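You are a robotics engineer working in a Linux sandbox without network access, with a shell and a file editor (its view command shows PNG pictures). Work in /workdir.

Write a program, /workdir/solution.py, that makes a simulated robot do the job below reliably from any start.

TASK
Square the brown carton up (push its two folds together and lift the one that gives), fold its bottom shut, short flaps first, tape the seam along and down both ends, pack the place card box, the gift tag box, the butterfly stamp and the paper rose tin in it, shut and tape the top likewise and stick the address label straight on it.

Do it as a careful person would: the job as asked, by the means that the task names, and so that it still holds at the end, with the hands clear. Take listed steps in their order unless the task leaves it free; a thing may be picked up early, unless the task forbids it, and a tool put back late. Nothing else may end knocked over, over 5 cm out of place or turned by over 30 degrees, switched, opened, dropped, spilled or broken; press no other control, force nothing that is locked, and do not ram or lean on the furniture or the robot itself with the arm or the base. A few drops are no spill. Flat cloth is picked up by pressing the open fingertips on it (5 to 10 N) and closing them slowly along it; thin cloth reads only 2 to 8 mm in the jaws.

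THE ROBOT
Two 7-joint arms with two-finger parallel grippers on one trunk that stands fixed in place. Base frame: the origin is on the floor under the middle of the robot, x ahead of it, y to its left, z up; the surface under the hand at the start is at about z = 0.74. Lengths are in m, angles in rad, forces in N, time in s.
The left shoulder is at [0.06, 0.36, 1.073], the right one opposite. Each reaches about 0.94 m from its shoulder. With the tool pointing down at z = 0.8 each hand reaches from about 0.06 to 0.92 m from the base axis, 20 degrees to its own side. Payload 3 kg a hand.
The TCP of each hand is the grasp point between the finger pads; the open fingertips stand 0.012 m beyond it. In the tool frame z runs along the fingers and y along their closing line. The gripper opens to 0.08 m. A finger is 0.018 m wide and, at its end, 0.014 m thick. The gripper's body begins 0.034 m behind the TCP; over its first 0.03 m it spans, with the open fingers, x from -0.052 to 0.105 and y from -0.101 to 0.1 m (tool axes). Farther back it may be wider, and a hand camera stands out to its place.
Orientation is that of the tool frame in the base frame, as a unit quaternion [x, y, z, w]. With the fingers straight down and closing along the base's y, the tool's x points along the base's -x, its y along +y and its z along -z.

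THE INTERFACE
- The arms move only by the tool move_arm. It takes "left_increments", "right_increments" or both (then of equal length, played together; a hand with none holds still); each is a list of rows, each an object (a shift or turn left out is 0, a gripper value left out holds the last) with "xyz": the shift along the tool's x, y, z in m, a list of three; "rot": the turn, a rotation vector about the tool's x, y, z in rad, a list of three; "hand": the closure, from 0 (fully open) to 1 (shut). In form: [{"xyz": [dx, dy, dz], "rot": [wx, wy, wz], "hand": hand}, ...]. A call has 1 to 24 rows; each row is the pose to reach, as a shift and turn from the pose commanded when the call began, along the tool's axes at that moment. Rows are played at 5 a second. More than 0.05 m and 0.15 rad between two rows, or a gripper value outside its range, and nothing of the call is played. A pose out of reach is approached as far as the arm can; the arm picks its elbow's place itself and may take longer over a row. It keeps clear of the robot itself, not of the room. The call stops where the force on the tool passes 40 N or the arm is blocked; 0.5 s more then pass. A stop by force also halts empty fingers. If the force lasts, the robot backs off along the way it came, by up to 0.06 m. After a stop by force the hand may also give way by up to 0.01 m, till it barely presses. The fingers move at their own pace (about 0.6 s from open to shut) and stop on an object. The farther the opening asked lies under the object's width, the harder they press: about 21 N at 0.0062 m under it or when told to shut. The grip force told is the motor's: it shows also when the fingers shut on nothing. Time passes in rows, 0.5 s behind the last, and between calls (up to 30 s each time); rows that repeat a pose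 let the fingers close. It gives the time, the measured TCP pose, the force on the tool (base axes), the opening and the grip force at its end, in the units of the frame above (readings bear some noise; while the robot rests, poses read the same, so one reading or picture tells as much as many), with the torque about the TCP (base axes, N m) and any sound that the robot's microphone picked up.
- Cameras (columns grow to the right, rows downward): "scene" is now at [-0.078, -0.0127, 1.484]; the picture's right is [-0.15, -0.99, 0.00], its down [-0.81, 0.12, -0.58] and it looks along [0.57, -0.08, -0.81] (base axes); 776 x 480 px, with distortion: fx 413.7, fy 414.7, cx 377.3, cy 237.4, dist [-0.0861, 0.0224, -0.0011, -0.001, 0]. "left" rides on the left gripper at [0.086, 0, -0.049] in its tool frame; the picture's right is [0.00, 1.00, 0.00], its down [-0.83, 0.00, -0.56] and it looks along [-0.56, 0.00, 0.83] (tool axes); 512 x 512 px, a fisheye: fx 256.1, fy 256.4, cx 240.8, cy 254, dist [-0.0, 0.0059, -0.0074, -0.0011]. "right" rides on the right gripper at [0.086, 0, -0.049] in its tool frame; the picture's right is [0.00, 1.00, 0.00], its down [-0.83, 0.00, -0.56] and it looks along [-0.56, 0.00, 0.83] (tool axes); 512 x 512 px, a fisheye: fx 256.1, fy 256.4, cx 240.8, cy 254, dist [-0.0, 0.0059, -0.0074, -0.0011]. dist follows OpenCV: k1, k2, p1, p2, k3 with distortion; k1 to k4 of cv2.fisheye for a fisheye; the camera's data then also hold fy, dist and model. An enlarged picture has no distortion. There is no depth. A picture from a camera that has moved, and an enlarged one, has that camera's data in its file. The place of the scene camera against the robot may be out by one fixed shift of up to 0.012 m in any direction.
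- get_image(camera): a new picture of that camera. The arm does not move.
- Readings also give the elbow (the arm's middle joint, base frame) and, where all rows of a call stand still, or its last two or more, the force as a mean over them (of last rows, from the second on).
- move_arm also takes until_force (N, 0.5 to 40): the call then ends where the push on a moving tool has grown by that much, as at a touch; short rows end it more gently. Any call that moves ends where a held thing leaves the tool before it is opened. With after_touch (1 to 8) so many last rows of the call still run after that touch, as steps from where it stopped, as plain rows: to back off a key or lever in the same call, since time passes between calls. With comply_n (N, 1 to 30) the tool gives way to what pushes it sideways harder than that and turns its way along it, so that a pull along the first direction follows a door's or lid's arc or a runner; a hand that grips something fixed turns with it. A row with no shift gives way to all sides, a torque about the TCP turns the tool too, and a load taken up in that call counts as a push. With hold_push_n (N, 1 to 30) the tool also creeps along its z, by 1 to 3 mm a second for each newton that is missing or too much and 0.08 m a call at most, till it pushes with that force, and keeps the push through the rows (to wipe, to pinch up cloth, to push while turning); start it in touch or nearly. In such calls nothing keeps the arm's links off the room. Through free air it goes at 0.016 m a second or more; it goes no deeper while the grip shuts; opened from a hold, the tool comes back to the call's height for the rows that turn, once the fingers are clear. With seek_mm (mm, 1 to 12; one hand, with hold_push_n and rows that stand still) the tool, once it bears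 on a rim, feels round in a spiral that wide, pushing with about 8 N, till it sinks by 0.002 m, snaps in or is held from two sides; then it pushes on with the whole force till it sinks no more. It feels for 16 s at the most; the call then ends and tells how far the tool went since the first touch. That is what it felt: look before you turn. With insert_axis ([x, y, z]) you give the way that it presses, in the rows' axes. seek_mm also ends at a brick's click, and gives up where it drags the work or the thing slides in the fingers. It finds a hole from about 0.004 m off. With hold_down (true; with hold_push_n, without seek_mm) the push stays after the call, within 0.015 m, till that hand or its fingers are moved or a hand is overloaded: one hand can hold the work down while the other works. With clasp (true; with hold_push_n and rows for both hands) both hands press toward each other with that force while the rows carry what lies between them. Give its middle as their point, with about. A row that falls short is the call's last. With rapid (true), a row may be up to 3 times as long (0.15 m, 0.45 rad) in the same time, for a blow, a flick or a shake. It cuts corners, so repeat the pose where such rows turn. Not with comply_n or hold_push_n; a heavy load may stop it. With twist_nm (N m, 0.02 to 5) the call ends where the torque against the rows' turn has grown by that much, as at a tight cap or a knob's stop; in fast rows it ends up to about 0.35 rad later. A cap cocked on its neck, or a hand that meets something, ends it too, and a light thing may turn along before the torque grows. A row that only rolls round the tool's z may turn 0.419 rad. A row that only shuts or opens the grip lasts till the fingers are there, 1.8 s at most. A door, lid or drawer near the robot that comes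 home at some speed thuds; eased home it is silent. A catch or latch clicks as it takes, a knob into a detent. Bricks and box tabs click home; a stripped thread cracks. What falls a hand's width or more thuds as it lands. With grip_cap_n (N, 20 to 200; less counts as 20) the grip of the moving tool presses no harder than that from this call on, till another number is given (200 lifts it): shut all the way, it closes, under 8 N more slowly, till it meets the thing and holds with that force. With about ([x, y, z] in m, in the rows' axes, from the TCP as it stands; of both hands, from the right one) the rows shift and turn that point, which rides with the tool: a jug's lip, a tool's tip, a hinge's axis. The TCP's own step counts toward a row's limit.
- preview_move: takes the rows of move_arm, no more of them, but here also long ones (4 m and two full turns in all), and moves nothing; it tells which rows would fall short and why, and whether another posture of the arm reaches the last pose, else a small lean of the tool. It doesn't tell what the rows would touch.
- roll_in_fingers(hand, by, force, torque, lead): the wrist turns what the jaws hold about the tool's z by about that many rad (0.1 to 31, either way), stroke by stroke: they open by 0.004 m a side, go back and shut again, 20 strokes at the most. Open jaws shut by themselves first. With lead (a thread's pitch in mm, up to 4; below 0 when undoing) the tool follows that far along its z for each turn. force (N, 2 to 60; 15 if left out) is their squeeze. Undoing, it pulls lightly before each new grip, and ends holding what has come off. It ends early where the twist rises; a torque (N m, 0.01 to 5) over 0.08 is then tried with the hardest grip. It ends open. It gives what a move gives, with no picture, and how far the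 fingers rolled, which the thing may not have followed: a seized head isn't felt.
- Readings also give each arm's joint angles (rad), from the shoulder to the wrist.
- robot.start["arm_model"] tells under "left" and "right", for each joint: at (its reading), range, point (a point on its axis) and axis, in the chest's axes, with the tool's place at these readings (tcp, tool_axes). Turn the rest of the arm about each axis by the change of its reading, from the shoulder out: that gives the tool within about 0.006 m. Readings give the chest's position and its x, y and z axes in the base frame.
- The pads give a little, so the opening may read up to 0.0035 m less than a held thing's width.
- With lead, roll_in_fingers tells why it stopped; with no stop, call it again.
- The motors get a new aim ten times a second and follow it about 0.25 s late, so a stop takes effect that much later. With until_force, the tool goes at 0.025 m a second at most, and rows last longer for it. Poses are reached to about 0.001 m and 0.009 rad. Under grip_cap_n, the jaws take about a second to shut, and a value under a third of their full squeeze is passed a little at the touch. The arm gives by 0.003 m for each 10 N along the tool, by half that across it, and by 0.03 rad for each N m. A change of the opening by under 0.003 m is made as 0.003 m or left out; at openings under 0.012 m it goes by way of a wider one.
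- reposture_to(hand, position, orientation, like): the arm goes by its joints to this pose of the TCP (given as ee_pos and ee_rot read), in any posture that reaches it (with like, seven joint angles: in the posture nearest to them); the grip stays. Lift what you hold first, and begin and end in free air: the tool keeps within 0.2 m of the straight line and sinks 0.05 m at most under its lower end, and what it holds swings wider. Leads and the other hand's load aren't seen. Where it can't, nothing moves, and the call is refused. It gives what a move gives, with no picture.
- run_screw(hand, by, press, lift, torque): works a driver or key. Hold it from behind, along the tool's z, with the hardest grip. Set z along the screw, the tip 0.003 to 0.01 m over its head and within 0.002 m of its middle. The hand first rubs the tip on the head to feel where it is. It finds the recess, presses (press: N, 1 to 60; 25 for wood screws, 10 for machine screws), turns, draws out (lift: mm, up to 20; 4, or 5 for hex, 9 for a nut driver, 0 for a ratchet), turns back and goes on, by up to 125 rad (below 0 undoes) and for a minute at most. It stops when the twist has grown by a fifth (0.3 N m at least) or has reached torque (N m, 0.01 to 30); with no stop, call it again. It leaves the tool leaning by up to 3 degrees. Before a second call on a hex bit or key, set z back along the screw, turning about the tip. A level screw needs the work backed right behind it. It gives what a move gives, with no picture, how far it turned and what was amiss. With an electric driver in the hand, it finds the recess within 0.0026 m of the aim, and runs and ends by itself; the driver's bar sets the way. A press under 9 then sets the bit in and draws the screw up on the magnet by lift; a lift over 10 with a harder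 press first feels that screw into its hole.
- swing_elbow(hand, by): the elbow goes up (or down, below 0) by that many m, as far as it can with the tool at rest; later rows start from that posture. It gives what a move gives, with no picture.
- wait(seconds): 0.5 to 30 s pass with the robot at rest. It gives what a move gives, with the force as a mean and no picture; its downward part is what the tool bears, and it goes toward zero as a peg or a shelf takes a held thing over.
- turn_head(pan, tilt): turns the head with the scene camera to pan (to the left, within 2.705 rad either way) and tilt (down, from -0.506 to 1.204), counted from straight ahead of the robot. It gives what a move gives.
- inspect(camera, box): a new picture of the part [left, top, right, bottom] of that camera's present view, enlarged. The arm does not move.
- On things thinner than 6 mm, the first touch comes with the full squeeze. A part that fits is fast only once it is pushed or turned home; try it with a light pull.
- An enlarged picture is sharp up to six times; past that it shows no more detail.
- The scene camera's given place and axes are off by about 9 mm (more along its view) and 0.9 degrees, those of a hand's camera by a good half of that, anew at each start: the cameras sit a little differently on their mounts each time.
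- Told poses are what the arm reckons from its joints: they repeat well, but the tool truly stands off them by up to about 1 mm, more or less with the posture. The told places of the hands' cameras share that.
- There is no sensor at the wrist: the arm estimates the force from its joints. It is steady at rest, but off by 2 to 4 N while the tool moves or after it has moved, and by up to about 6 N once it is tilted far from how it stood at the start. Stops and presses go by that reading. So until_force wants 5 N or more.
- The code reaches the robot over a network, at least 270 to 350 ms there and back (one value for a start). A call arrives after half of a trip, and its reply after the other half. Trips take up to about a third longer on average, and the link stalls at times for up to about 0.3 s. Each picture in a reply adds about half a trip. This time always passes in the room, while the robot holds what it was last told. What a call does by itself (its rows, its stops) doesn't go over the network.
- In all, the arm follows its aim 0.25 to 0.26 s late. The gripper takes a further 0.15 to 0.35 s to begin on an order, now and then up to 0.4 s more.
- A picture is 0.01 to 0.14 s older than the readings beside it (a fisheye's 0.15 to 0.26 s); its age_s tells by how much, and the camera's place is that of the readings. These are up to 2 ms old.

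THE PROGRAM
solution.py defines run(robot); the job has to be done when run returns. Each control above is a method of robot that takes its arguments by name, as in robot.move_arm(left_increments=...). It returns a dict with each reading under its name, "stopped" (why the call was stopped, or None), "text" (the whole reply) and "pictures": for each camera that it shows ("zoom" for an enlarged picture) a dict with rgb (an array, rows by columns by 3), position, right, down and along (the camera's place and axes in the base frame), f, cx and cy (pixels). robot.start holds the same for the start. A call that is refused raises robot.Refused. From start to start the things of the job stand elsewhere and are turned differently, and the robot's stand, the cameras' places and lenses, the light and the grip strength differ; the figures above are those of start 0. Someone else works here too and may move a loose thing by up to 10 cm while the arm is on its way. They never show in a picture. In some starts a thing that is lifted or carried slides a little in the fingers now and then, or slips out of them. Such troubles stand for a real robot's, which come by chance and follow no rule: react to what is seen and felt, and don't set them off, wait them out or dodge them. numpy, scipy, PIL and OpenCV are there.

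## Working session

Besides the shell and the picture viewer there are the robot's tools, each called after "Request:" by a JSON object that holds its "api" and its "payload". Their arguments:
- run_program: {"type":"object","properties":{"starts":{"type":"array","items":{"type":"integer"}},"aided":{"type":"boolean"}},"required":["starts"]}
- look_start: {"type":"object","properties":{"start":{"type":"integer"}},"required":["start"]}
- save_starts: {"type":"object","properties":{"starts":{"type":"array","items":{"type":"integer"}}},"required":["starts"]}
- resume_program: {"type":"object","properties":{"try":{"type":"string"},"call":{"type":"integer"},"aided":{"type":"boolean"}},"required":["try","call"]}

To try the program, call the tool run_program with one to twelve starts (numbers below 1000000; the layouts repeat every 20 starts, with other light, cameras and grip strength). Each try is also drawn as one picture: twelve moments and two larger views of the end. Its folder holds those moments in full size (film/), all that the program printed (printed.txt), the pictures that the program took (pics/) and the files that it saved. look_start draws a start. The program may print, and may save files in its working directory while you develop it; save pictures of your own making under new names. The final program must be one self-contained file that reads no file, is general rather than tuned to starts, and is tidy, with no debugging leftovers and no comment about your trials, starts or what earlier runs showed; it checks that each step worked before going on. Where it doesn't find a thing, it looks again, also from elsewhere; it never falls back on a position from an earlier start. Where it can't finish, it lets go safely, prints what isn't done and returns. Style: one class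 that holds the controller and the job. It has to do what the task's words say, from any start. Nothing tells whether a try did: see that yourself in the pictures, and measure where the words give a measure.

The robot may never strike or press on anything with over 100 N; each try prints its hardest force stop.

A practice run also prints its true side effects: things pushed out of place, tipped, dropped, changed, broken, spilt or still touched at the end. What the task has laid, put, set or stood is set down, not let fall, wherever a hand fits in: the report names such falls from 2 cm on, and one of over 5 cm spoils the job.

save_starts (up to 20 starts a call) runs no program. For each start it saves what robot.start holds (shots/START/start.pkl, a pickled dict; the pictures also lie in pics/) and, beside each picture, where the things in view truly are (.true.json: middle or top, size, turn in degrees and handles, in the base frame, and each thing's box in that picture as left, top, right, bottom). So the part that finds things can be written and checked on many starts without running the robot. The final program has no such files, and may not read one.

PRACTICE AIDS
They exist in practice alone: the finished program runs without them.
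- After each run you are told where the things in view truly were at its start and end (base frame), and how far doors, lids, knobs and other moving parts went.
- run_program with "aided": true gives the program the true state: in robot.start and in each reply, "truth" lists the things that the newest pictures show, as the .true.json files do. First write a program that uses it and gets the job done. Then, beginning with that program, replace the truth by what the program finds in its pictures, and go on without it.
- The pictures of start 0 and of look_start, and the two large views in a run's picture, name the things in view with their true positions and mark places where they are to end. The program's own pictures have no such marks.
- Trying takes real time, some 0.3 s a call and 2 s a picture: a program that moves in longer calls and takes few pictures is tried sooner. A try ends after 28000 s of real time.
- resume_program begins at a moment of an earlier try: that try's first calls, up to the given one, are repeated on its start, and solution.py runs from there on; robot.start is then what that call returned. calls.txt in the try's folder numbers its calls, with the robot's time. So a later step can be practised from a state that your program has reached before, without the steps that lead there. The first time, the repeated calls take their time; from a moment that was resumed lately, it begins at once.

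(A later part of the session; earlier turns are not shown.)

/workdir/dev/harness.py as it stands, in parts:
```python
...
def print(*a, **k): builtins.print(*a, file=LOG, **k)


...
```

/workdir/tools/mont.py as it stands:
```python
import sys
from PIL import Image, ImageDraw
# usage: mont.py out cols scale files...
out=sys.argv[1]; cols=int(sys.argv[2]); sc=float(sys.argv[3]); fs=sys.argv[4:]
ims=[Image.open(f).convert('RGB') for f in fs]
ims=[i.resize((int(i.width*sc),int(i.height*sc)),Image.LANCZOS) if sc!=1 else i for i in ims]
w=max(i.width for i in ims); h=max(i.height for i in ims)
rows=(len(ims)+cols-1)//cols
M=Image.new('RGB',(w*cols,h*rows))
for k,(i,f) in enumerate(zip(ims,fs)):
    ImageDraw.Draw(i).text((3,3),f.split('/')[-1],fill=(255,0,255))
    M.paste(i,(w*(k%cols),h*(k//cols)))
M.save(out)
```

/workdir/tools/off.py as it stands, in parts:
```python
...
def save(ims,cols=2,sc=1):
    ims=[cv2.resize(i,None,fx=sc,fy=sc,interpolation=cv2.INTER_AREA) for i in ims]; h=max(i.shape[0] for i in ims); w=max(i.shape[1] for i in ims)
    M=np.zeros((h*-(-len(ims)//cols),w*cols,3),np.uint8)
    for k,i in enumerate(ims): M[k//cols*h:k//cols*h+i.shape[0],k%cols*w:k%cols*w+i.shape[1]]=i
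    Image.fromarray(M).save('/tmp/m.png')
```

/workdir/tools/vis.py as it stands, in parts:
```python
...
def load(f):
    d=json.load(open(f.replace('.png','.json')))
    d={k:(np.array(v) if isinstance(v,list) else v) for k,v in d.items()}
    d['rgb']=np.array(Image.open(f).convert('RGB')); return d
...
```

```bash
cd /workdir && cat src/50_tape.py src/60_pack.py src/90_run.py; cat tools/build.py; ls dev tools
```

```text
    # ------------------------------------------------------------------ the tape

    def gun_stand(self):
        """The nearest place for the gun at which the hand on its handle is clear of the label feeder."""
        places = self.grid(self.places['gun'], np.arange(-8, 1) * 0.005, np.arange(0, 17) * 0.005, 0)
        room = self.room(self.swept([self.at_gun(*GUN_HELD)]), places, ['feeder'])
        return places[np.argmax(np.minimum(room, 0.012) - 0.05 * np.linalg.norm(places - self.places['gun'], axis=1))]


    def grasp(self, name, grasps, width, like=None):
        """Hovers until the hand's camera shows a thing right below, then grips it; grasps gives the step for a place."""
        for _ in range(6):
            place = self.places[name]
            step = grasps(place)
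            (hand, (_, attitude)), = step.items()
            before = shifted(step, attitude.apply(-0.04 * Z))
            if like:
                self.rise([hand], 1.05)
                self.repose(placed(place, shifted(step, 0.26 * Z)), like)
            self.hover(place, step, 0.09, min(width + 0.022, 0.08))
            if not self.see(name, self.look(hand)):
                self.rest()
                self.find(name)
            elif apart(self.places[name], place) < 0.012:
                self.play(self.places[name], before)
                place = self.places[name]
                if (self.play(place, step, pace=0.005, until_force=14)
                        and self.see(name, self.look(hand), shown=0.7) and apart(self.places[name], place) < 0.008):
                    self.places[name] = place
                    self.grip(hand, 0)
                    if abs(self.gap(hand) - width) < 0.006:
                        return step
                    self.grip(hand, min(width + 0.022, 0.08))
                self.play(place, before, pace=0.01)
        raise RuntimeError(f'the {name} could not be gripped')

    def slide_gun(self, goal):
        """Slides the gun over the table, held by the top of its handle so that the hand clears the label feeder."""
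        step = self.grasp('gun', lambda place: self.at_gun(0, (0.04, 0, 0.047)), HANDLE, AT_GUN)
        self.play(goal, step, pace=0.006)
        self.grip('right', 2 * HANDLE)
        self.shift(['right'], 0.06 * Z)
        self.places['gun'] = goal

    def take_gun(self):
        self.grasp('gun', lambda place: self.at_gun(*GUN_HELD), HANDLE, AT_GUN)
        self.held['right'] = 'gun'
        self.shift(['right'], 0.04 * Z, pace=0.008)
        self.rise(['right'], 1.05)

    def put_gun_down(self):
        place, step = self.places['gun'], self.at_gun(*GUN_HELD)
        self.hover(place, step, 0.04, None)
        self.play(place, shifted(step, 0.008 * Z), pace=0.008)
        self.play(place, shifted(step, -0.002 * Z), pace=0.002)
        self.grip('right', 2 * HANDLE)
        del self.held['right']
        self.shift(['right'], self.aim['right'][1].apply(-0.06 * Z), pace=0.02)

    def stroke(self, place, top):
        """Rolls tape from the middle of the seam to its right end and on down the end wall."""
        def roll(*rows, **options):
            self.play(place, *(self.with_roller(along, top + height, lean) for along, height, lean in rows), **options)

        roll((0.15, 0.08, 45), (-0.012, 0.04, 30))
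        roll((-0.012, 0.017, 30), pace=0.006)
        level = 0.017 - self.press('right', -Z, 7.5, 0.025)
        roll((0.04, level, 35), pace=0.01)
        roll((0.08, level, 43), pace=0.01)
        roll((0.111, level, 50), pace=0.01)
        roll((0.119, level + 0.001, 65), (0.125, level, 80), (0.129, level - 0.004, 80), (0.129, level - 0.011, 80), pace=0.004)
        wall = 0.129 - self.press('right', heading(place[3] + 90), 6, 0.022)
        roll((wall, level - 0.035, 80), pace=0.005)
        roll((wall, level - 0.06, 80), pace=0.005)
        roll((wall + 0.01, level - 0.06, 80), pace=0.005)
        roll((0.24, 0.01, 70))

    def tape_half(self, mid):
        top = mid + LID
        self.take_gun()
        place = self.approach('carton', self.on_seam(top), 0.11, 0.064)
        self.play(place, self.on_seam(top + 0.025), pace=0.01)
        self.play(place, self.on_seam(top + 0.008), pace=0.004)
        self.stroke(place, top)
        self.put_gun_down()
        self.play(place, self.on_seam(top + 0.07), pace=0.01)
        self.leave(place, standing(mid, 90))

    def tape(self, mid):
        """The arm can roll tape toward the right only, so the carton is turned for the second half of the seam."""
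        if apart(self.gun_stand(), self.places['gun']) > 0.006:
            self.slide_gun(self.gun_stand())
        self.tape_half(mid)
        self.turn_round(mid)
        self.tape_half(mid)

    # ------------------------------------------------------------------ the goods

    def best_grasp(self, name, place):
        """Of the ways round in which a thing can be gripped, the one that is in reach and turns the wrist least."""
        length, width, _ = GOODS[name]
        options = []
        for yaw in range(0, 360, 180 if length > width else 90 if SEARCH[name][0] else 15):
            step, azimuth = placed(np.array([0, 0, 0, yaw]), self.at_goods(name)), (place[3] + yaw) % 360
            point, attitude = placed(place, step)['left']
            stretch = np.linalg.norm(point - attitude.apply(0.207 * Z) - SHOULDER)
            options.append((abs(azimuth - 165) + 200 * (azimuth > 256) + 4000 * max(stretch - 0.76, 0), yaw, step))
        return min(options)[2]

    def pack(self, name):
        width, (_, _, x, z) = GOODS[name][1], STOWAGE[name]
        self.grasp(name, lambda place: self.best_grasp(name, place), width)
        self.held['left'] = name
        self.shift(['left'], 0.04 * Z, pace=0.01)
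        stowed = placed(np.array([x, 0, z, 180]), self.at_goods(name))
        carton = self.approach('carton', stowed, 0.2 - z, None)
        self.play(carton, shifted(stowed, 0.012 * Z), pace=0.015)
        self.play(carton, shifted(stowed, -0.002 * Z), pace=0.002, until_force=6)
        self.grip('left', width + 0.012)
        del self.held['left'], self.places[name]
        self.shift(['left'], 0.03 * Z, pace=0.01)
        self.rise(['left'], 1.05)
    # ------------------------------------------------------------------ the job

    def steps(self):
        return [('find the things', self.survey),
                ('square the carton up', self.square_up),
                ('stand it bottom up', self.stand_up),
                ('fold the bottom shut', lambda: self.fold_flaps(BOTTOM_UP, 0)),
                ('tape the bottom', lambda: self.tape(BOTTOM_UP)),
                ('turn the carton over', self.turn_over),
                ('spread the top flaps', self.spread_flaps),
                *((f'pack the {name}', lambda name=name: self.pack(name)) for name in GOODS),
                ('fold the top shut', lambda: self.fold_flaps(UPRIGHT, SPREAD)),
                ('tape the top', lambda: self.tape(UPRIGHT))]


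def run(robot):
    CartonPacker(robot).run()
"""build.py final | build.py FIRST LAST [-v names] [-r run] [-x extra.py]"""
import sys,glob,base64,pickle,zlib
src=''.join(open(f).read() for f in sorted(glob.glob('/workdir/src/*.py'))); a=sys.argv[1:]
if a[0]!='final':
    opt=lambda k: a[a.index(k)+1] if k in a else None
    first,last=int(a[0]),int(a[1]); saved=None
    if opt('-r'):
        d=glob.glob('/workdir/runs/%s*'%opt('-r'))[0]; f=glob.glob(d+'/**/state_%s.pkl'%(opt('-s') or first),recursive=True)[0]; st=pickle.load(open(f,'rb'))
        import numpy as np
        if st[0].get('scene'): st[0]['scene']['rgb']=np.zeros((*st[0]['scene']['rgb'].shape[:2],0),np.uint8)
        saved=base64.b64encode(pickle.dumps(st)).decode(); print('resume',d.split('/')[-1],'call',st[1])
    src+='\nFIRST,LAST,VERBOSE,SAVED=%r\n'%((first,last,(opt('-v') or '').split(','),saved),)+open('/workdir/dev/harness.py').read()
    src+=open(opt('-x')).read() if opt('-x') else '\ndef EXTRA(s): pass\n'
open('/workdir/solution.py','w').write(src); compile(src,'solution.py','exec')
dev:
base.py
e1.py
e10.py
e11.py
e12.py
e13.py
e14.py
e15.py
e16.py
e17.py
e18.py
e19.py
e2.py
e20.py
e21.py
e22.py
e23.py
e24.py
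e25.py
e26.py
e27.py
e28.py
e3.py
e30.py
e31.py
e32.py
e4.py
e5.py
e6.py
e7.py
e8.py
e9.py
gun.py
harness.py
via.py
x1.py
x2.py

tools:
aik.py
build.py
kin.py
last.sh
lay.py
lay2.py
layouts.pkl
mont.py
off.py
out.sh
p1.py
p2.py
p3.py
p4.py
p5.py
p6.py
p7.py
p8.py
sub.py
v1.py
v2.py
v3.py
v4.py
v5.py
v6.py
v7.py
vis.py
```

```bash
cd /workdir && cat dev/harness.py; cat dev/x2.py; cat dev/e31.py; cat dev/e32.py; cat tools/off.py; ls runs/067_start7 runs/067_start7/pics runs/067_start7/film
```

```text
# ======================= practice harness =======================
import pickle, base64, traceback
np.set_printoptions(precision=3, suppress=True, linewidth=200)
import builtins
LOG = open('log.txt', 'w', buffering=1)
def print(*a, **k): builtins.print(*a, file=LOG, **k)


class Dev(CartonPacker):
    calls = 0
    last = None
    truth = {}

    def call(self, control, **k):
        Dev.calls += 1
        r = super().call(control, **k)
        for t in r.get('truth') or []:
            self.truth[t['name']] = t
        if VERBOSE and control in ('move_arm', 'reposture_to'):
            fr = [f for f in traceback.extract_stack() if f.name not in ('call', 'move', 'play', 'shift', 'grip', 'rise', 'press', 'repose', 'hover', 'rest', 'roll', 'fold')][-1]
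            if fr.name in VERBOSE and not (self.last == (fr.lineno, tuple(np.round(self.force('right') / 3))) and fr.name == 'stroke') and not any(f.name in ('rest', 'hover') for f in traceback.extract_stack()):
                print('  #%d %s:%d' % (Dev.calls, fr.name, fr.lineno), *[h[0] + str(np.round(self.force(h), 1)) + ' %.3f' % self.gap(h) for h in SIDE if h + '_increments' in k or k.get('hand') == h], self.folds() if 'F' in VERBOSE else '', self.gun() if 'G' in VERBOSE and self.held.get('right') == 'gun' else '', *([np.round(self.state[h + '_joint angles'], 1) for h in SIDE if h + '_increments' in k or k.get('hand') == h] if 'Q' in VERBOSE else []))
            self.last = (fr.lineno, tuple(np.round(self.force('right') / 3)))
        return r

    def folds(self):
        return ' '.join(sorted(''.join(w[0] for w in n.split()[2:]) + '%d' % t['now'] for n, t in self.truth.items() if n.startswith('brown carton') and 'now' in t and abs(t['now']) >= 1 and 'left wall' not in n and 'back wall' not in n))

    def gun(self):
        t = self.truth['red parcel tape gun']; p, R = self.pose('right'); h = np.array(t['handles'][0]); d = R.inv().apply(np.array(t['centre']) - h)
        beta = np.degrees(np.arctan2(d[2], d[0])); q = turn(Y, beta).apply(R.inv().apply(p - h))
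        return 'gun beta %.1f side %.1f a %.1f b %.1f c %.1f' % (beta, d[1] * 1e3, q[0] * 1e3, q[1] * 1e3, -q[2] * 1e3)

    def true_place(self, n):
        m = {'flat carton': 'brown carton', 'carton': 'brown carton', 'gun': 'red parcel tape gun', 'label': 'address label', 'feeder': 'address label', 'board': 'order board', 'leaflet': 'carton leaflet'}.get(n, n)
        if m not in self.truth: return None
        t = self.truth[m]; c = np.array(t['centre']); y = t['yaw']
        if n == 'gun': c = np.array(t['handles'][0])
        if n in ('flat carton', 'label', 'feeder', 'leaflet', 'carton') or 'box' in n: y += 90
        if n == 'leaflet': c = c - heading(y) * 0.0965
        if n == 'carton' and 'brown carton back wall' in self.truth:
            c = (c + self.truth['brown carton back wall']['centre']) / 2
        return np.r_[c, y]

    def err(self, n):
        t = self.true_place(n)
        if t is None: return ''
        e = self.places[n] - t
        return '%s %.1f %.1f %.1f' % (n[:6], e[0] * 1e3, e[1] * 1e3, 0 if 'tin' in n else wrap(e[3], 90 if 'stamp' in n or n == 'carton' else 180))

    def fit(self, *a, **k):
        r = super().fit(*a, **k); self.scores = getattr(self, 'scores', []) + [r[1]]; return r

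    def see(self, name, picture, *a, **k):
        old = self.places[name]; self.scores = []; ok = super().see(name, picture, *a, **k)
        if 'S' in VERBOSE or not ok: print('  #%d see' % Dev.calls, name, ok, 'score %.2f' % max(self.scores), 'moved', np.round((self.places[name] - old)[[0, 1, 3]] * (1e3, 1e3, 1), 1), 'err', self.err(name))
        return ok

    def dump(self, tag):
        pickle.dump(({k: v for k, v in self.__dict__.items() if k not in ('robot', 'state', 'aim')}, Dev.calls, self.truth), open('state_%s.pkl' % tag, 'wb'))


def run(robot):
    s = Dev(robot)
    if SAVED:
        d, Dev.calls, Dev.truth = pickle.loads(base64.b64decode(SAVED)); s.__dict__.update(d)
    try:
        for k, (what, step) in list(enumerate(s.steps()))[FIRST:LAST]:
            step()
            if s.scene is not None: s.scene = {**s.scene, 'rgb': np.broadcast_to(np.uint8(0), s.scene['rgb'].shape)}
            s.dump(k + 1)
            print('== %d %s: call %d t %.0f' % (k + 1, what, Dev.calls, s.state['time_s']), s.places.get('carton', ''), s.folds() if 'carton' in s.places else '', s.err('carton') if 'carton' in s.places else ' | '.join(s.err(n) for n in s.places))
            if 'pack' in what: print('   ', *['%s %s' % (n[:5], np.round(np.r_[turn(Z, -s.places['carton'][3]).apply(s.truth[n]['centre'] - s.places['carton'][:3]) * 1e3, s.truth[n]['yaw'] or 0, s.truth[n].get('tilt', 0)])) for n in GOODS if n not in s.places])
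        EXTRA(s)
    except Exception:
        print('FAILED at call', Dev.calls); print(''.join(traceback.format_exc().splitlines(True)[-9:]))
        for h in SIDE: print(h, s.pose(h)[0], s.force(h), np.round(s.state[h + '_joint angles'], 2))
        print(s.state['text'][:300]); s.look('scene')
def EXTRA(s):
    s.look('scene', s.places['carton'])
def main(robot):
    s=Base(robot)
    L=np.array([0.544,-0.435,0.815]); f=X
    def lab(tag):
        print(tag,[(t['centre'],t['size'],t['yaw'],t['tilt'],t['foot_top_z']) for t in s.r['truth'] if t['name']=='address label'],s.force('right'),s.r['right_finger_gap'],extra(s))
    th=np.radians(50); R=frame(f*np.cos(th)-Z*np.sin(th),x=-Y); tip=L-f*0.042+Z*0.001; p=tip-R.apply(F)
    s.go('right',[0.5,-0.35,1.05],DOWN)
    s.post('right',(p-f*0.03+Z*0.12,R),LIKE); s.show()
    s.go('right',p-f*0.03+Z*0.04,hand=0.6); s.go('right',p-f*0.03-Z*0.004); s.go('right',p+f*0.008-Z*0.004,step=0.01); s.zoom('right',[140,220,340,420]); lab('at')
    s.go('right',p,hand=0.85,step=0.003); s.zoom('right',[140,220,340,420]); lab('half')
    s.grip('right',1,settle=3); s.zoom('right',[140,220,340,420]); lab('shut')
    s.by('right',-f*0.02+Z*0.01,step=0.005); s.zoom('right',[140,220,340,420]); lab('pull')
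    s.by('right',-f*0.03+Z*0.05,step=0.01); s.zoom('right',[110,110,370,370]); lab('pull')
    s.by('right',Z*0.1,step=0.02); s.zoom('right',[110,110,370,370]); lab('up'); s.snap()
LIKE= [0.86, -0.49, -1.38, 2.71, -2.24, 0.11, 0.01] # 0.3251512144822566
def main(robot):
    s=Base(robot)
    def rep(tag): print(tag,'L',s.force('left'),'R',s.force('right'),s.pose('right')[0],[(t['centre'],t['yaw']) for t in s.r['truth'] if t['name']=='brown carton'])
    C=np.array([0.365,-0.06,0.7525]); R=turn(Z,0)*DOWN
    s.go('right',C+Z*0.15,R,hand=0); s.snap()
    s.go('right',C+Z*0.018); s.go('right',C+Z*0.011,step=0.003); rep('touch')
    s.by('right',Y*0.015,step=0.005); rep('1'); 
    s.by('right',-Z*0.002); rep('press')
    s.by('right',Y*0.015,step=0.005); rep('2');
    s.by('right',-Z*0.002); rep('press')
    s.by('right',-X*0.015,step=0.005); rep('3');
    s.by('right',X*0.015,step=0.005); rep('4');
    s.by('right',Z*0.1); s.snap()
import sys,glob,json,pickle,time
from PIL import Image
exec(''.join(open(f).read() for f in sorted(glob.glob('/workdir/src/*.py'))))
np.set_printoptions(precision=3,suppress=True,linewidth=200)
def packer(run,stage):
    s=CartonPacker.__new__(CartonPacker); s.held={}; s.shapes=[]; s.dir=glob.glob('/workdir/runs/%s*'%run)[0]
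    d,_,s.truth=pickle.load(open(s.dir+'/state_%s.pkl'%stage,'rb')); s.__dict__.update(d); return s
def picture(s,name,camera='scene',attitude=None):
    f=glob.glob(s.dir+'/pics/%s*.png'%name)[0]; p=json.load(open(f[:-4]+'.json')); p={k:np.array(v) if isinstance(v,list) else v for k,v in p.items()}
    p['rgb']=np.array(Image.open(f).convert('RGB')); shift,spin=s.mounts[camera]
    if camera!='scene':
        M=np.c_[p['right'],p['down'],p['along']]@np.linalg.inv(np.array([[0,1,0],[-.83,0,-.56],[-.56,0,.83]]).T); shift=M@shift; p['attitude']=Rotation.from_matrix(M)
    p['position']=p['position']+shift; p.update({a:spin.apply(p[a]) for a in AXES}); p['white']=s.whites[camera]; return p
def draw(s,p,pts,im=None,col=(0,255,0)):
    im=p['rgb'].copy() if im is None else im
    for c,r in s.project(p,pts).T: cv2.circle(im,(int(round(c)),int(round(r))),1,col,-1)
    return im
def save(ims,cols=2,sc=1):
    ims=[cv2.resize(i,None,fx=sc,fy=sc,interpolation=cv2.INTER_AREA) for i in ims]; h=max(i.shape[0] for i in ims); w=max(i.shape[1] for i in ims)
    M=np.zeros((h*-(-len(ims)//cols),w*cols,3),np.uint8)
    for k,i in enumerate(ims): M[k//cols*h:k//cols*h+i.shape[0],k%cols*w:k%cols*w+i.shape[1]]=i
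    Image.fromarray(M).save('/tmp/m.png')
runs/067_start7:
calls.txt
film
film.png
log.txt
pics
printed.txt
solution.py
state_12.pkl
state_13.pkl

runs/067_start7/film:
00_548s.png
01_578s.png
02_609s.png
03_677s.png
04_714s.png
05_752s.png
06_794s.png
07_837s.png
08_881s.png
09_977s.png
10_1032s.png
11_1040s.png

runs/067_start7/pics:
433_zoom.json
433_zoom.png
452_zoom.json
452_zoom.png
458_right.json
458_right.png
461_right.json
461_right.png
469_zoom.json
469_zoom.png
505_zoom.json
505_zoom.png
509_zoom.json
509_zoom.png
521_zoom.json
521_zoom.png
525_zoom.json
525_zoom.png
537_zoom.json
537_zoom.png
543_right.json
543_right.png
546_right.json
546_right.png
553_zoom.json
553_zoom.png
593_zoom.json
593_zoom.png
594_zoom.json
594_zoom.png
```

View /workdir/runs/067_start7/film.png

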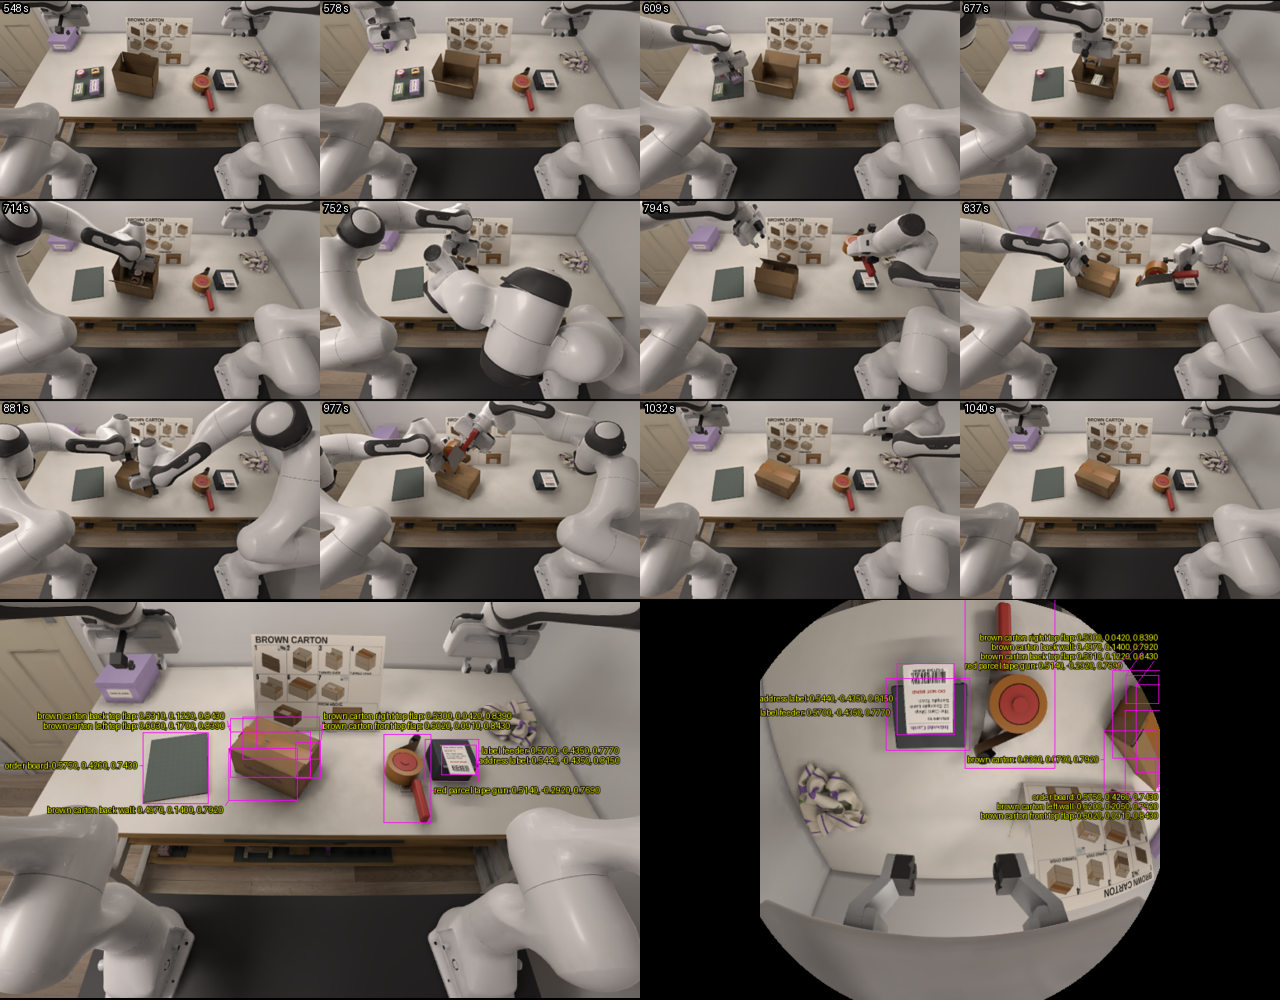

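```bash
cd /workdir && python3 tools/mont.py /tmp/m.png 2 0.7 runs/067_start7/pics/505_zoom.png runs/067_start7/pics/521_zoom.png runs/067_start7/pics/553_zoom.png runs/067_start7/pics/594_zoom.png; cat runs/067_start7/log.txt | tail -60; grep -l leaflet runs/*/printed.txt | head; ls runs | head -80 | tr '\n' ' '
```

```text
  #409 see carton True score 0.53 moved [-7.2 -3.8  0.4] err carton -2.2 -2.7 0.4
  #410 tape_half:943 l[-1.   0.9  9. ] 0.063 bbf90 btf78 fbf90 ftf50 lbf89 ltf88 rbf89 rtf90 rw87 
  #411 tape_half:944 l[ 3.8 -3.9 18.9] 0.062 bbf90 btf88 fbf90 ftf81 lbf89 ltf89 rbf89 rtf90 rw87 
  #412 stroke:926 r[-4.   1.2 -1.6] 0.022 bbf90 btf88 fbf90 ftf85 lbf89 ltf89 rbf89 rtf90 rw87 
  #413 stroke:927 r[-5.7 -1.6 -0.4] 0.022 bbf90 btf89 fbf90 ftf86 lbf89 ltf89 rbf89 rtf90 rw87 
  #414 stroke:928 r[-5.7 -2.6  1.2] 0.022 bbf90 btf89 fbf90 ftf87 lbf89 ltf89 rbf89 rtf90 rw87 
  #415 stroke:928 r[-6.7 -3.3  2.5] 0.022 bbf90 btf90 fbf90 ftf89 lbf89 ltf89 rbf89 rtf90 rw87 
  #417 stroke:928 r[-6.9 -3.9  6. ] 0.022 bbf90 btf90 fbf90 ftf90 lbf89 ltf90 rbf89 rtf90 rw87 
  #418 stroke:928 r[-7.4 -5.2  8.5] 0.022 bbf90 btf90 fbf90 ftf90 lbf89 ltf90 rbf89 rtf90 rw87 
  #419 stroke:929 r[-5.3  1.9  6. ] 0.022 bbf90 btf90 fbf90 ftf90 lbf89 ltf90 rbf89 rtf90 rw87 
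  #420 stroke:930 r[-5.1  1.9  7.5] 0.022 bbf90 btf90 fbf90 ftf90 lbf89 ltf90 rbf89 rtf90 rw87 
  #421 stroke:931 r[-4.6  2.5  5.2] 0.022 bbf90 btf90 fbf90 ftf90 lbf89 ltf90 rbf89 rtf90 rw87 
  #422 stroke:932 r[-6.   2.  -1.2] 0.022 bbf90 btf90 fbf90 ftf90 lbf89 ltf90 rbf89 rtf90 rw87 
  #424 stroke:933 r[-6.1  1.5 -1.1] 0.022 bbf90 btf90 fbf90 ftf90 lbf89 ltf90 rbf89 rtf90 rw87 
  #426 stroke:933 r[-8.3 -4.1 -0.3] 0.022 bbf90 btf90 fbf90 ftf90 lbf89 ltf90 rbf89 rtf90 rw87 
  #427 stroke:934 r[-7.4 -4.1 -1.4] 0.022 bbf90 btf90 fbf90 ftf90 lbf89 ltf90 rbf89 rtf90 rw87 
  #428 stroke:935 r[-8.8 -4.  -1.1] 0.022 bbf90 btf90 fbf90 ftf90 lbf89 ltf90 rbf89 rtf90 rw87 
  #429 stroke:936 r[-6.2  1.4 -1.5] 0.022 bbf90 btf90 fbf90 ftf90 lbf89 ltf90 rbf89 rtf90 rw87 
  #430 stroke:937 r[-6.4  2.2 -1.1] 0.022 bbf90 btf90 fbf90 ftf90 lbf89 ltf90 rbf89 rtf90 rw87 
  #438 tape_half:947 l[ 0.1  0.3 -3.3] 0.063 bbf90 btf90 fbf90 ftf90 lbf89 ltf90 rbf89 rtf90 rw87 
  #444 see carton True score 0.78 moved [13.8 -5.9 -8.5] err carton -2.7 -2.4 -0.5
  #448 see carton True score 0.52 moved [-0.3 -1.9  0.4] err carton -3.1 -4.3 -0.1
  #449 turn_round:807 l[3.9 0.5 2. ] 0.049 r[-1.8  2.2  1.6] 0.050 bbf90 btf90 fbf90 ftf90 lbf89 ltf90 rbf89 rtf90 rw87 
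  #450 turn_round:808 l[11.9  8.1  0.3] 0.050 r[-9.  -4.1  3.9] 0.050 bbf90 btf90 fbf90 ftf90 lbf89 ltf89 rbf89 rtf90 rw87 
  #451 turn_round:809 l[ 1.4  4.7 -1.3] 0.050 r[ 3.  -0.3  2.2] 0.050 bbf90 btf90 fbf90 ftf90 lbf89 ltf89 rbf89 rtf90 rw87 
  #452 turn_round:811 l[ 2.6 -0.1 -2.1] 0.049 r[0.5 3.  2.3] 0.050 bbf90 btf90 fbf90 ftf90 lbf89 ltf89 rbf89 rtf90 rw87 
  #453 turn_round:812 l[-0.3 -0.4 -3.3] 0.049 r[-0.3  2.8  3.2] 0.050 bbf90 btf90 fbf90 ftf90 lbf89 ltf89 rbf89 rtf90 rw87 
  #459 see carton True score 0.72 moved [-4.7 -2.5  0. ] err carton -4.4 -2.9 0.5
  #463 see carton True score 0.49 moved [-5.3 -2.2 -0.4] err carton -5.1 -2.6 0.1
  #464 turn_round:807 l[ 3.4 -0.3  0.4] 0.049 r[-0.6  0.7  2.5] 0.050 bbf90 btf90 fbf90 ftf90 lbf89 ltf89 rbf89 rtf90 rw87 
  #465 turn_round:808 l[ 2.8  1.2 -1. ] 0.049 r[-0.9  0.1  2.1] 0.050 bbf90 btf90 fbf90 ftf90 lbf89 ltf89 rbf89 rtf90 rw87 
  #466 turn_round:809 l[1.9 3.  1.3] 0.050 r[-0.9 -1.3  1.1] 0.050 bbf90 btf90 fbf90 ftf90 lbf89 ltf89 rbf89 rtf90 rw87 
  #467 turn_round:811 l[ 1.1 -3.  -0.5] 0.049 r[-0.7  2.7  1.9] 0.050 bbf90 btf90 fbf90 ftf90 lbf89 ltf89 rbf89 rtf90 rw87 
  #468 turn_round:812 l[ 0.4 -1.7 -1. ] 0.049 r[-0.5  1.8  1.9] 0.050 bbf90 btf90 fbf90 ftf90 lbf89 ltf89 rbf89 rtf90 rw87 
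  #474 see carton True score 0.79 moved [-5.9 -0.9 -5. ] err carton -2.2 -2.4 0.4
  #480 see gun True score 0.91 moved [ 1.9 -0.6 -0.2] err gun 2.5 -1.4 -0.0
  #483 see gun True score 0.67 moved [-1.9  1.6 -0.2] err gun 0.6 0.2 -0.2
  #490 see carton True score 0.79 moved [-6.2 -0.9 -4.9] err carton -2.5 -2.4 0.6
  #491 tape_half:943 l[ 2.6 -0.2 -0.6] 0.063 bbf90 btf90 fbf90 ftf90 lbf89 ltf89 rbf89 rtf90 rw87 
  #492 tape_half:944 l[-0.5 -0.5 14. ] 0.064 bbf90 btf90 fbf90 ftf90 lbf89 ltf89 rbf89 rtf90 rw87 
  #493 stroke:926 r[-4.6  1.2  0.3] 0.022 bbf90 btf90 fbf90 ftf90 lbf89 ltf89 rbf89 rtf90 rw87 
  #494 stroke:927 r[-5.3  1.7 -0.9] 0.022 bbf90 btf90 fbf90 ftf90 lbf89 ltf89 rbf89 rtf90 rw87 
  #495 stroke:928 r[-5.2  1.6 -0.5] 0.022 bbf90 btf90 fbf90 ftf90 lbf89 ltf89 rbf89 rtf90 rw87 
  #496 stroke:928 r[-5.7  1.4 -0.5] 0.022 bbf90 btf90 fbf90 ftf90 lbf89 ltf89 rbf89 rtf90 rw87 
  #497 stroke:928 r[-7.1  0.1  6.3] 0.022 bbf90 btf90 fbf90 ftf90 lbf89 ltf89 rbf89 rtf90 rw87 
  #499 stroke:928 r[-6.8  0.   8.1] 0.022 bbf90 btf90 fbf90 ftf90 lbf89 ltf89 rbf89 rtf90 rw87 
  #500 stroke:929 r[-4.7  3.   6.8] 0.022 bbf90 btf90 fbf90 ftf90 lbf89 ltf89 rbf89 rtf90 rw87 
  #501 stroke:930 r[-4.6  2.8  5.1] 0.022 bbf90 btf90 fbf90 ftf90 lbf89 ltf89 rbf89 rtf90 rw87 
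  #502 stroke:931 r[-4.2  0.9  4.5] 0.022 bbf90 btf90 fbf90 ftf90 lbf89 ltf89 rbf89 rtf90 rw87 
  #503 stroke:932 r[-5.9  1.1 -1.5] 0.022 bbf90 btf90 fbf90 ftf90 lbf89 ltf90 rbf89 rtf90 rw87 
  #505 stroke:933 r[-5.5  0.3 -0.9] 0.022 bbf90 btf90 fbf90 ftf90 lbf89 ltf90 rbf89 rtf90 rw87 
  #507 stroke:933 r[-7.1 -3.2 -1.1] 0.022 bbf90 btf90 fbf90 ftf90 lbf89 ltf90 rbf89 rtf90 rw87 
  #509 stroke:933 r[-8.  -4.7 -0.4] 0.022 bbf90 btf90 fbf90 ftf90 lbf89 ltf90 rbf89 rtf90 rw87 
  #511 stroke:934 r[-8.3 -5.3 -2.1] 0.022 bbf90 btf90 fbf90 ftf90 lbf89 ltf90 rbf89 rtf90 rw87 
  #512 stroke:935 r[-8.2 -5.1 -0.7] 0.022 bbf90 btf90 fbf90 ftf90 lbf89 ltf90 rbf89 rtf90 rw87 
  #513 stroke:936 r[-4.9  1.8 -1.8] 0.022 bbf90 btf90 fbf90 ftf90 lbf89 ltf90 rbf89 rtf90 rw87 
  #514 stroke:937 r[-6.1  1.8 -1.3] 0.022 bbf90 btf90 fbf90 ftf90 lbf89 ltf90 rbf89 rtf90 rw87 
  #522 tape_half:947 l[ 1.8  0.1 -2.6] 0.063 bbf90 btf90 fbf90 ftf90 lbf89 ltf90 rbf89 rtf90 rw87 
  #528 see carton True score 0.80 moved [-4.7  0.  -4.9] err carton -2.4 -2.4 -0.4
== 13 tape the top: call 528 t 1039 [  0.569   0.104   0.74  -23.54 ] bbf90 btf90 fbf90 ftf90 lbf89 ltf90 rbf89 rtf90 rw87 carton 2.3 -2.4 4.5
runs/003_start0/printed.txt
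runs/011_start3/printed.txt
runs/054_start7/printed.txt
002_start0 003_start0 004_start7 005_start7 006_start7 007_start7 008_start7 009_start7 010_start7 011_start3 012_start3 013_start3 014_start3 015_start7 016_start7 017_start7 018_start7 019_start7 020_start7 021_start7 022_start7 023_start7 024_start7 025_start7 026_start7 027_start7 028_start7 029_start7 030_start7 031_start7 032_start7 033_start7 034_start7 035_start7 036_start7 037_start7 038_start7 039_start7 040_start7 041_start7 042_start7 043_start7 044_start7 045_start0 045_start1 045_start2 045_start3 045_start4 045_start5 045_start6 045_start8 046_start7 047_start7 048_start7 049_start7 050_start7 051_start7 052_start7 053_start0 054_start7 055_start7 056_start7 057_start7 058_start7 059_start7 060_start7 061_start7 062_start7 063_start7 064_start7 065_start7 066_start7 067_start7 
```

View /tmp/m.png

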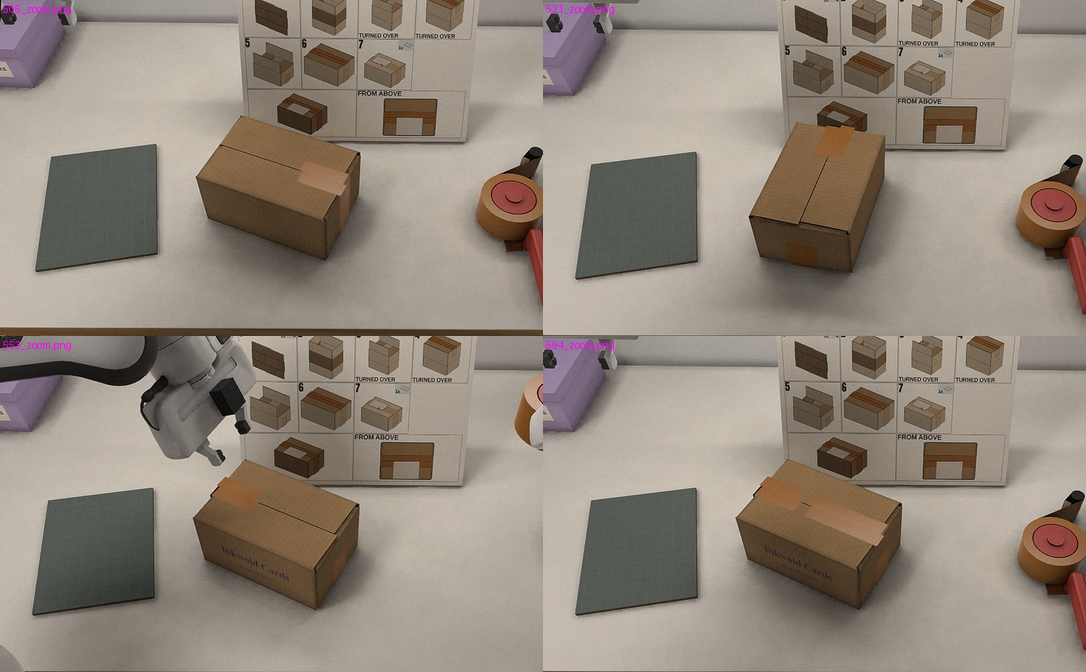

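```bash
cd /workdir && python3 -c "
from PIL import Image
a=Image.open('runs/067_start7/pics/594_zoom.png'); print(a.size)
b=Image.open('runs/067_start7/pics/505_zoom.png')
c=Image.open('runs/067_start7/pics/521_zoom.png')
M=Image.new('RGB',(1500,1000))
M.paste(a.crop((260,160,540,410)).resize((750,670),Image.LANCZOS),(0,0))
M.paste(b.crop((260,140,540,390)).resize((750,670),Image.LANCZOS),(750,0))
M.paste(a.crop((340,0,680,210)).resize((540,330),Image.LANCZOS),(0,670))
M.paste(c.crop((270,160,520,400)).resize((345,330),Image.LANCZOS),(750,670))
M.save('/tmp/m.png')"
```

```text
(776, 481)
```

View /tmp/m.png

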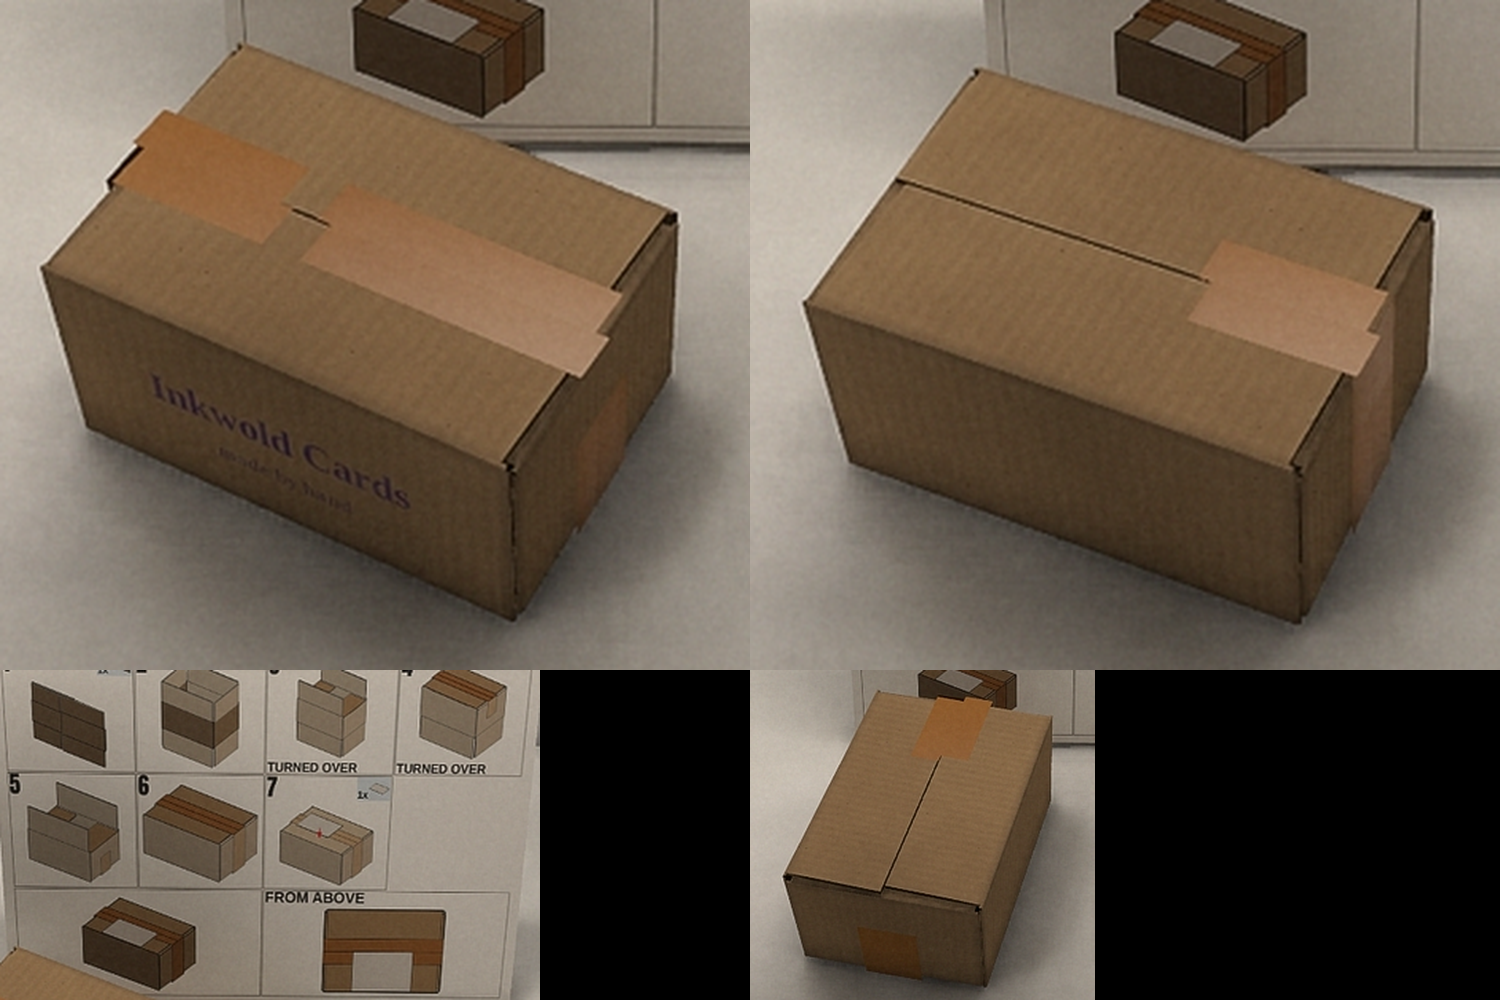

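```bash
cd /workdir
python3 - <<'E'
import pickle
L=pickle.load(open('/workdir/tools/layouts.pkl','rb'))
print(type(L), (list(L.items())[0] if isinstance(L,dict) else L[0]))
E
cat tools/lay.py; cat tools/out.sh; python3 tools/build.py 0 4 -v S,F,open_folds,fold_long_flaps
```

```text
<class 'dict'> (0, {'flat carton': array([0.365, 0.015, 0.74 , 2.   ]), 'gun': array([ 0.311, -0.338,  0.74 ,  3.   ]), 'feeder': array([  0.439,  -0.511,   0.74 , -18.   ]), 'board': array([ 0.527,  0.306,  0.74 , -8.   ]), 'leaflet': array([ 0.6175147 , -0.14168416,  0.74      ,  1.        ]), 'place card box': array([ 0.489,  0.374,  0.746, 82.   ]), 'gift tag box': array([ 0.582,  0.364,  0.746, 82.   ]), 'butterfly stamp': array([ 0.471,  0.243,  0.746, -3.   ]), 'paper rose tin': array([ 0.564,  0.23 ,  0.746, -8.   ]), 'table edge': array([ 0.22781309, -0.05537859,  0.74      , -0.0564694 ])})
import json,glob
def layout(s):
    T={}
    for f in sorted(glob.glob(f'/workdir/shots/{s}/**/*.true.json',recursive=True)):
        d=json.load(open(f)); d=d if isinstance(d,list) else [v for v in d.values() if isinstance(v,list) and v and isinstance(v[0],dict)][0]
        for t in d: T.setdefault(t['name'],t)
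    return T
if __name__=='__main__':
    for s in range(20):
        T=layout(s); f=lambda n:(' %.3f %.3f %4.0f'%(*T[n]['centre'][:2],T[n]['yaw']) if n in T else ' '*16)
        g=[k for k in T if 'tape gun' in k]
        print('%2d'%s,'C',f('brown carton'),'|G',f(g[0]) if g else '','|L',f('address label'),'|Lf',f('carton leaflet'),'|B',f('order board'),'|',[T[n]['size'] for n in ('place card box','butterfly stamp') if n in T] if s<2 else '')
#!/bin/bash
# out.sh [n last runs] [grep pattern]
for d in $(ls -d /workdir/runs/* | tail -${1:-1}); do echo "## $(basename $d)"; cat $d/log.txt $d/printed.txt 2>/dev/null | grep -E "${2:-.}" | sed 's/  */ /g' | cut -c1-200; done
```

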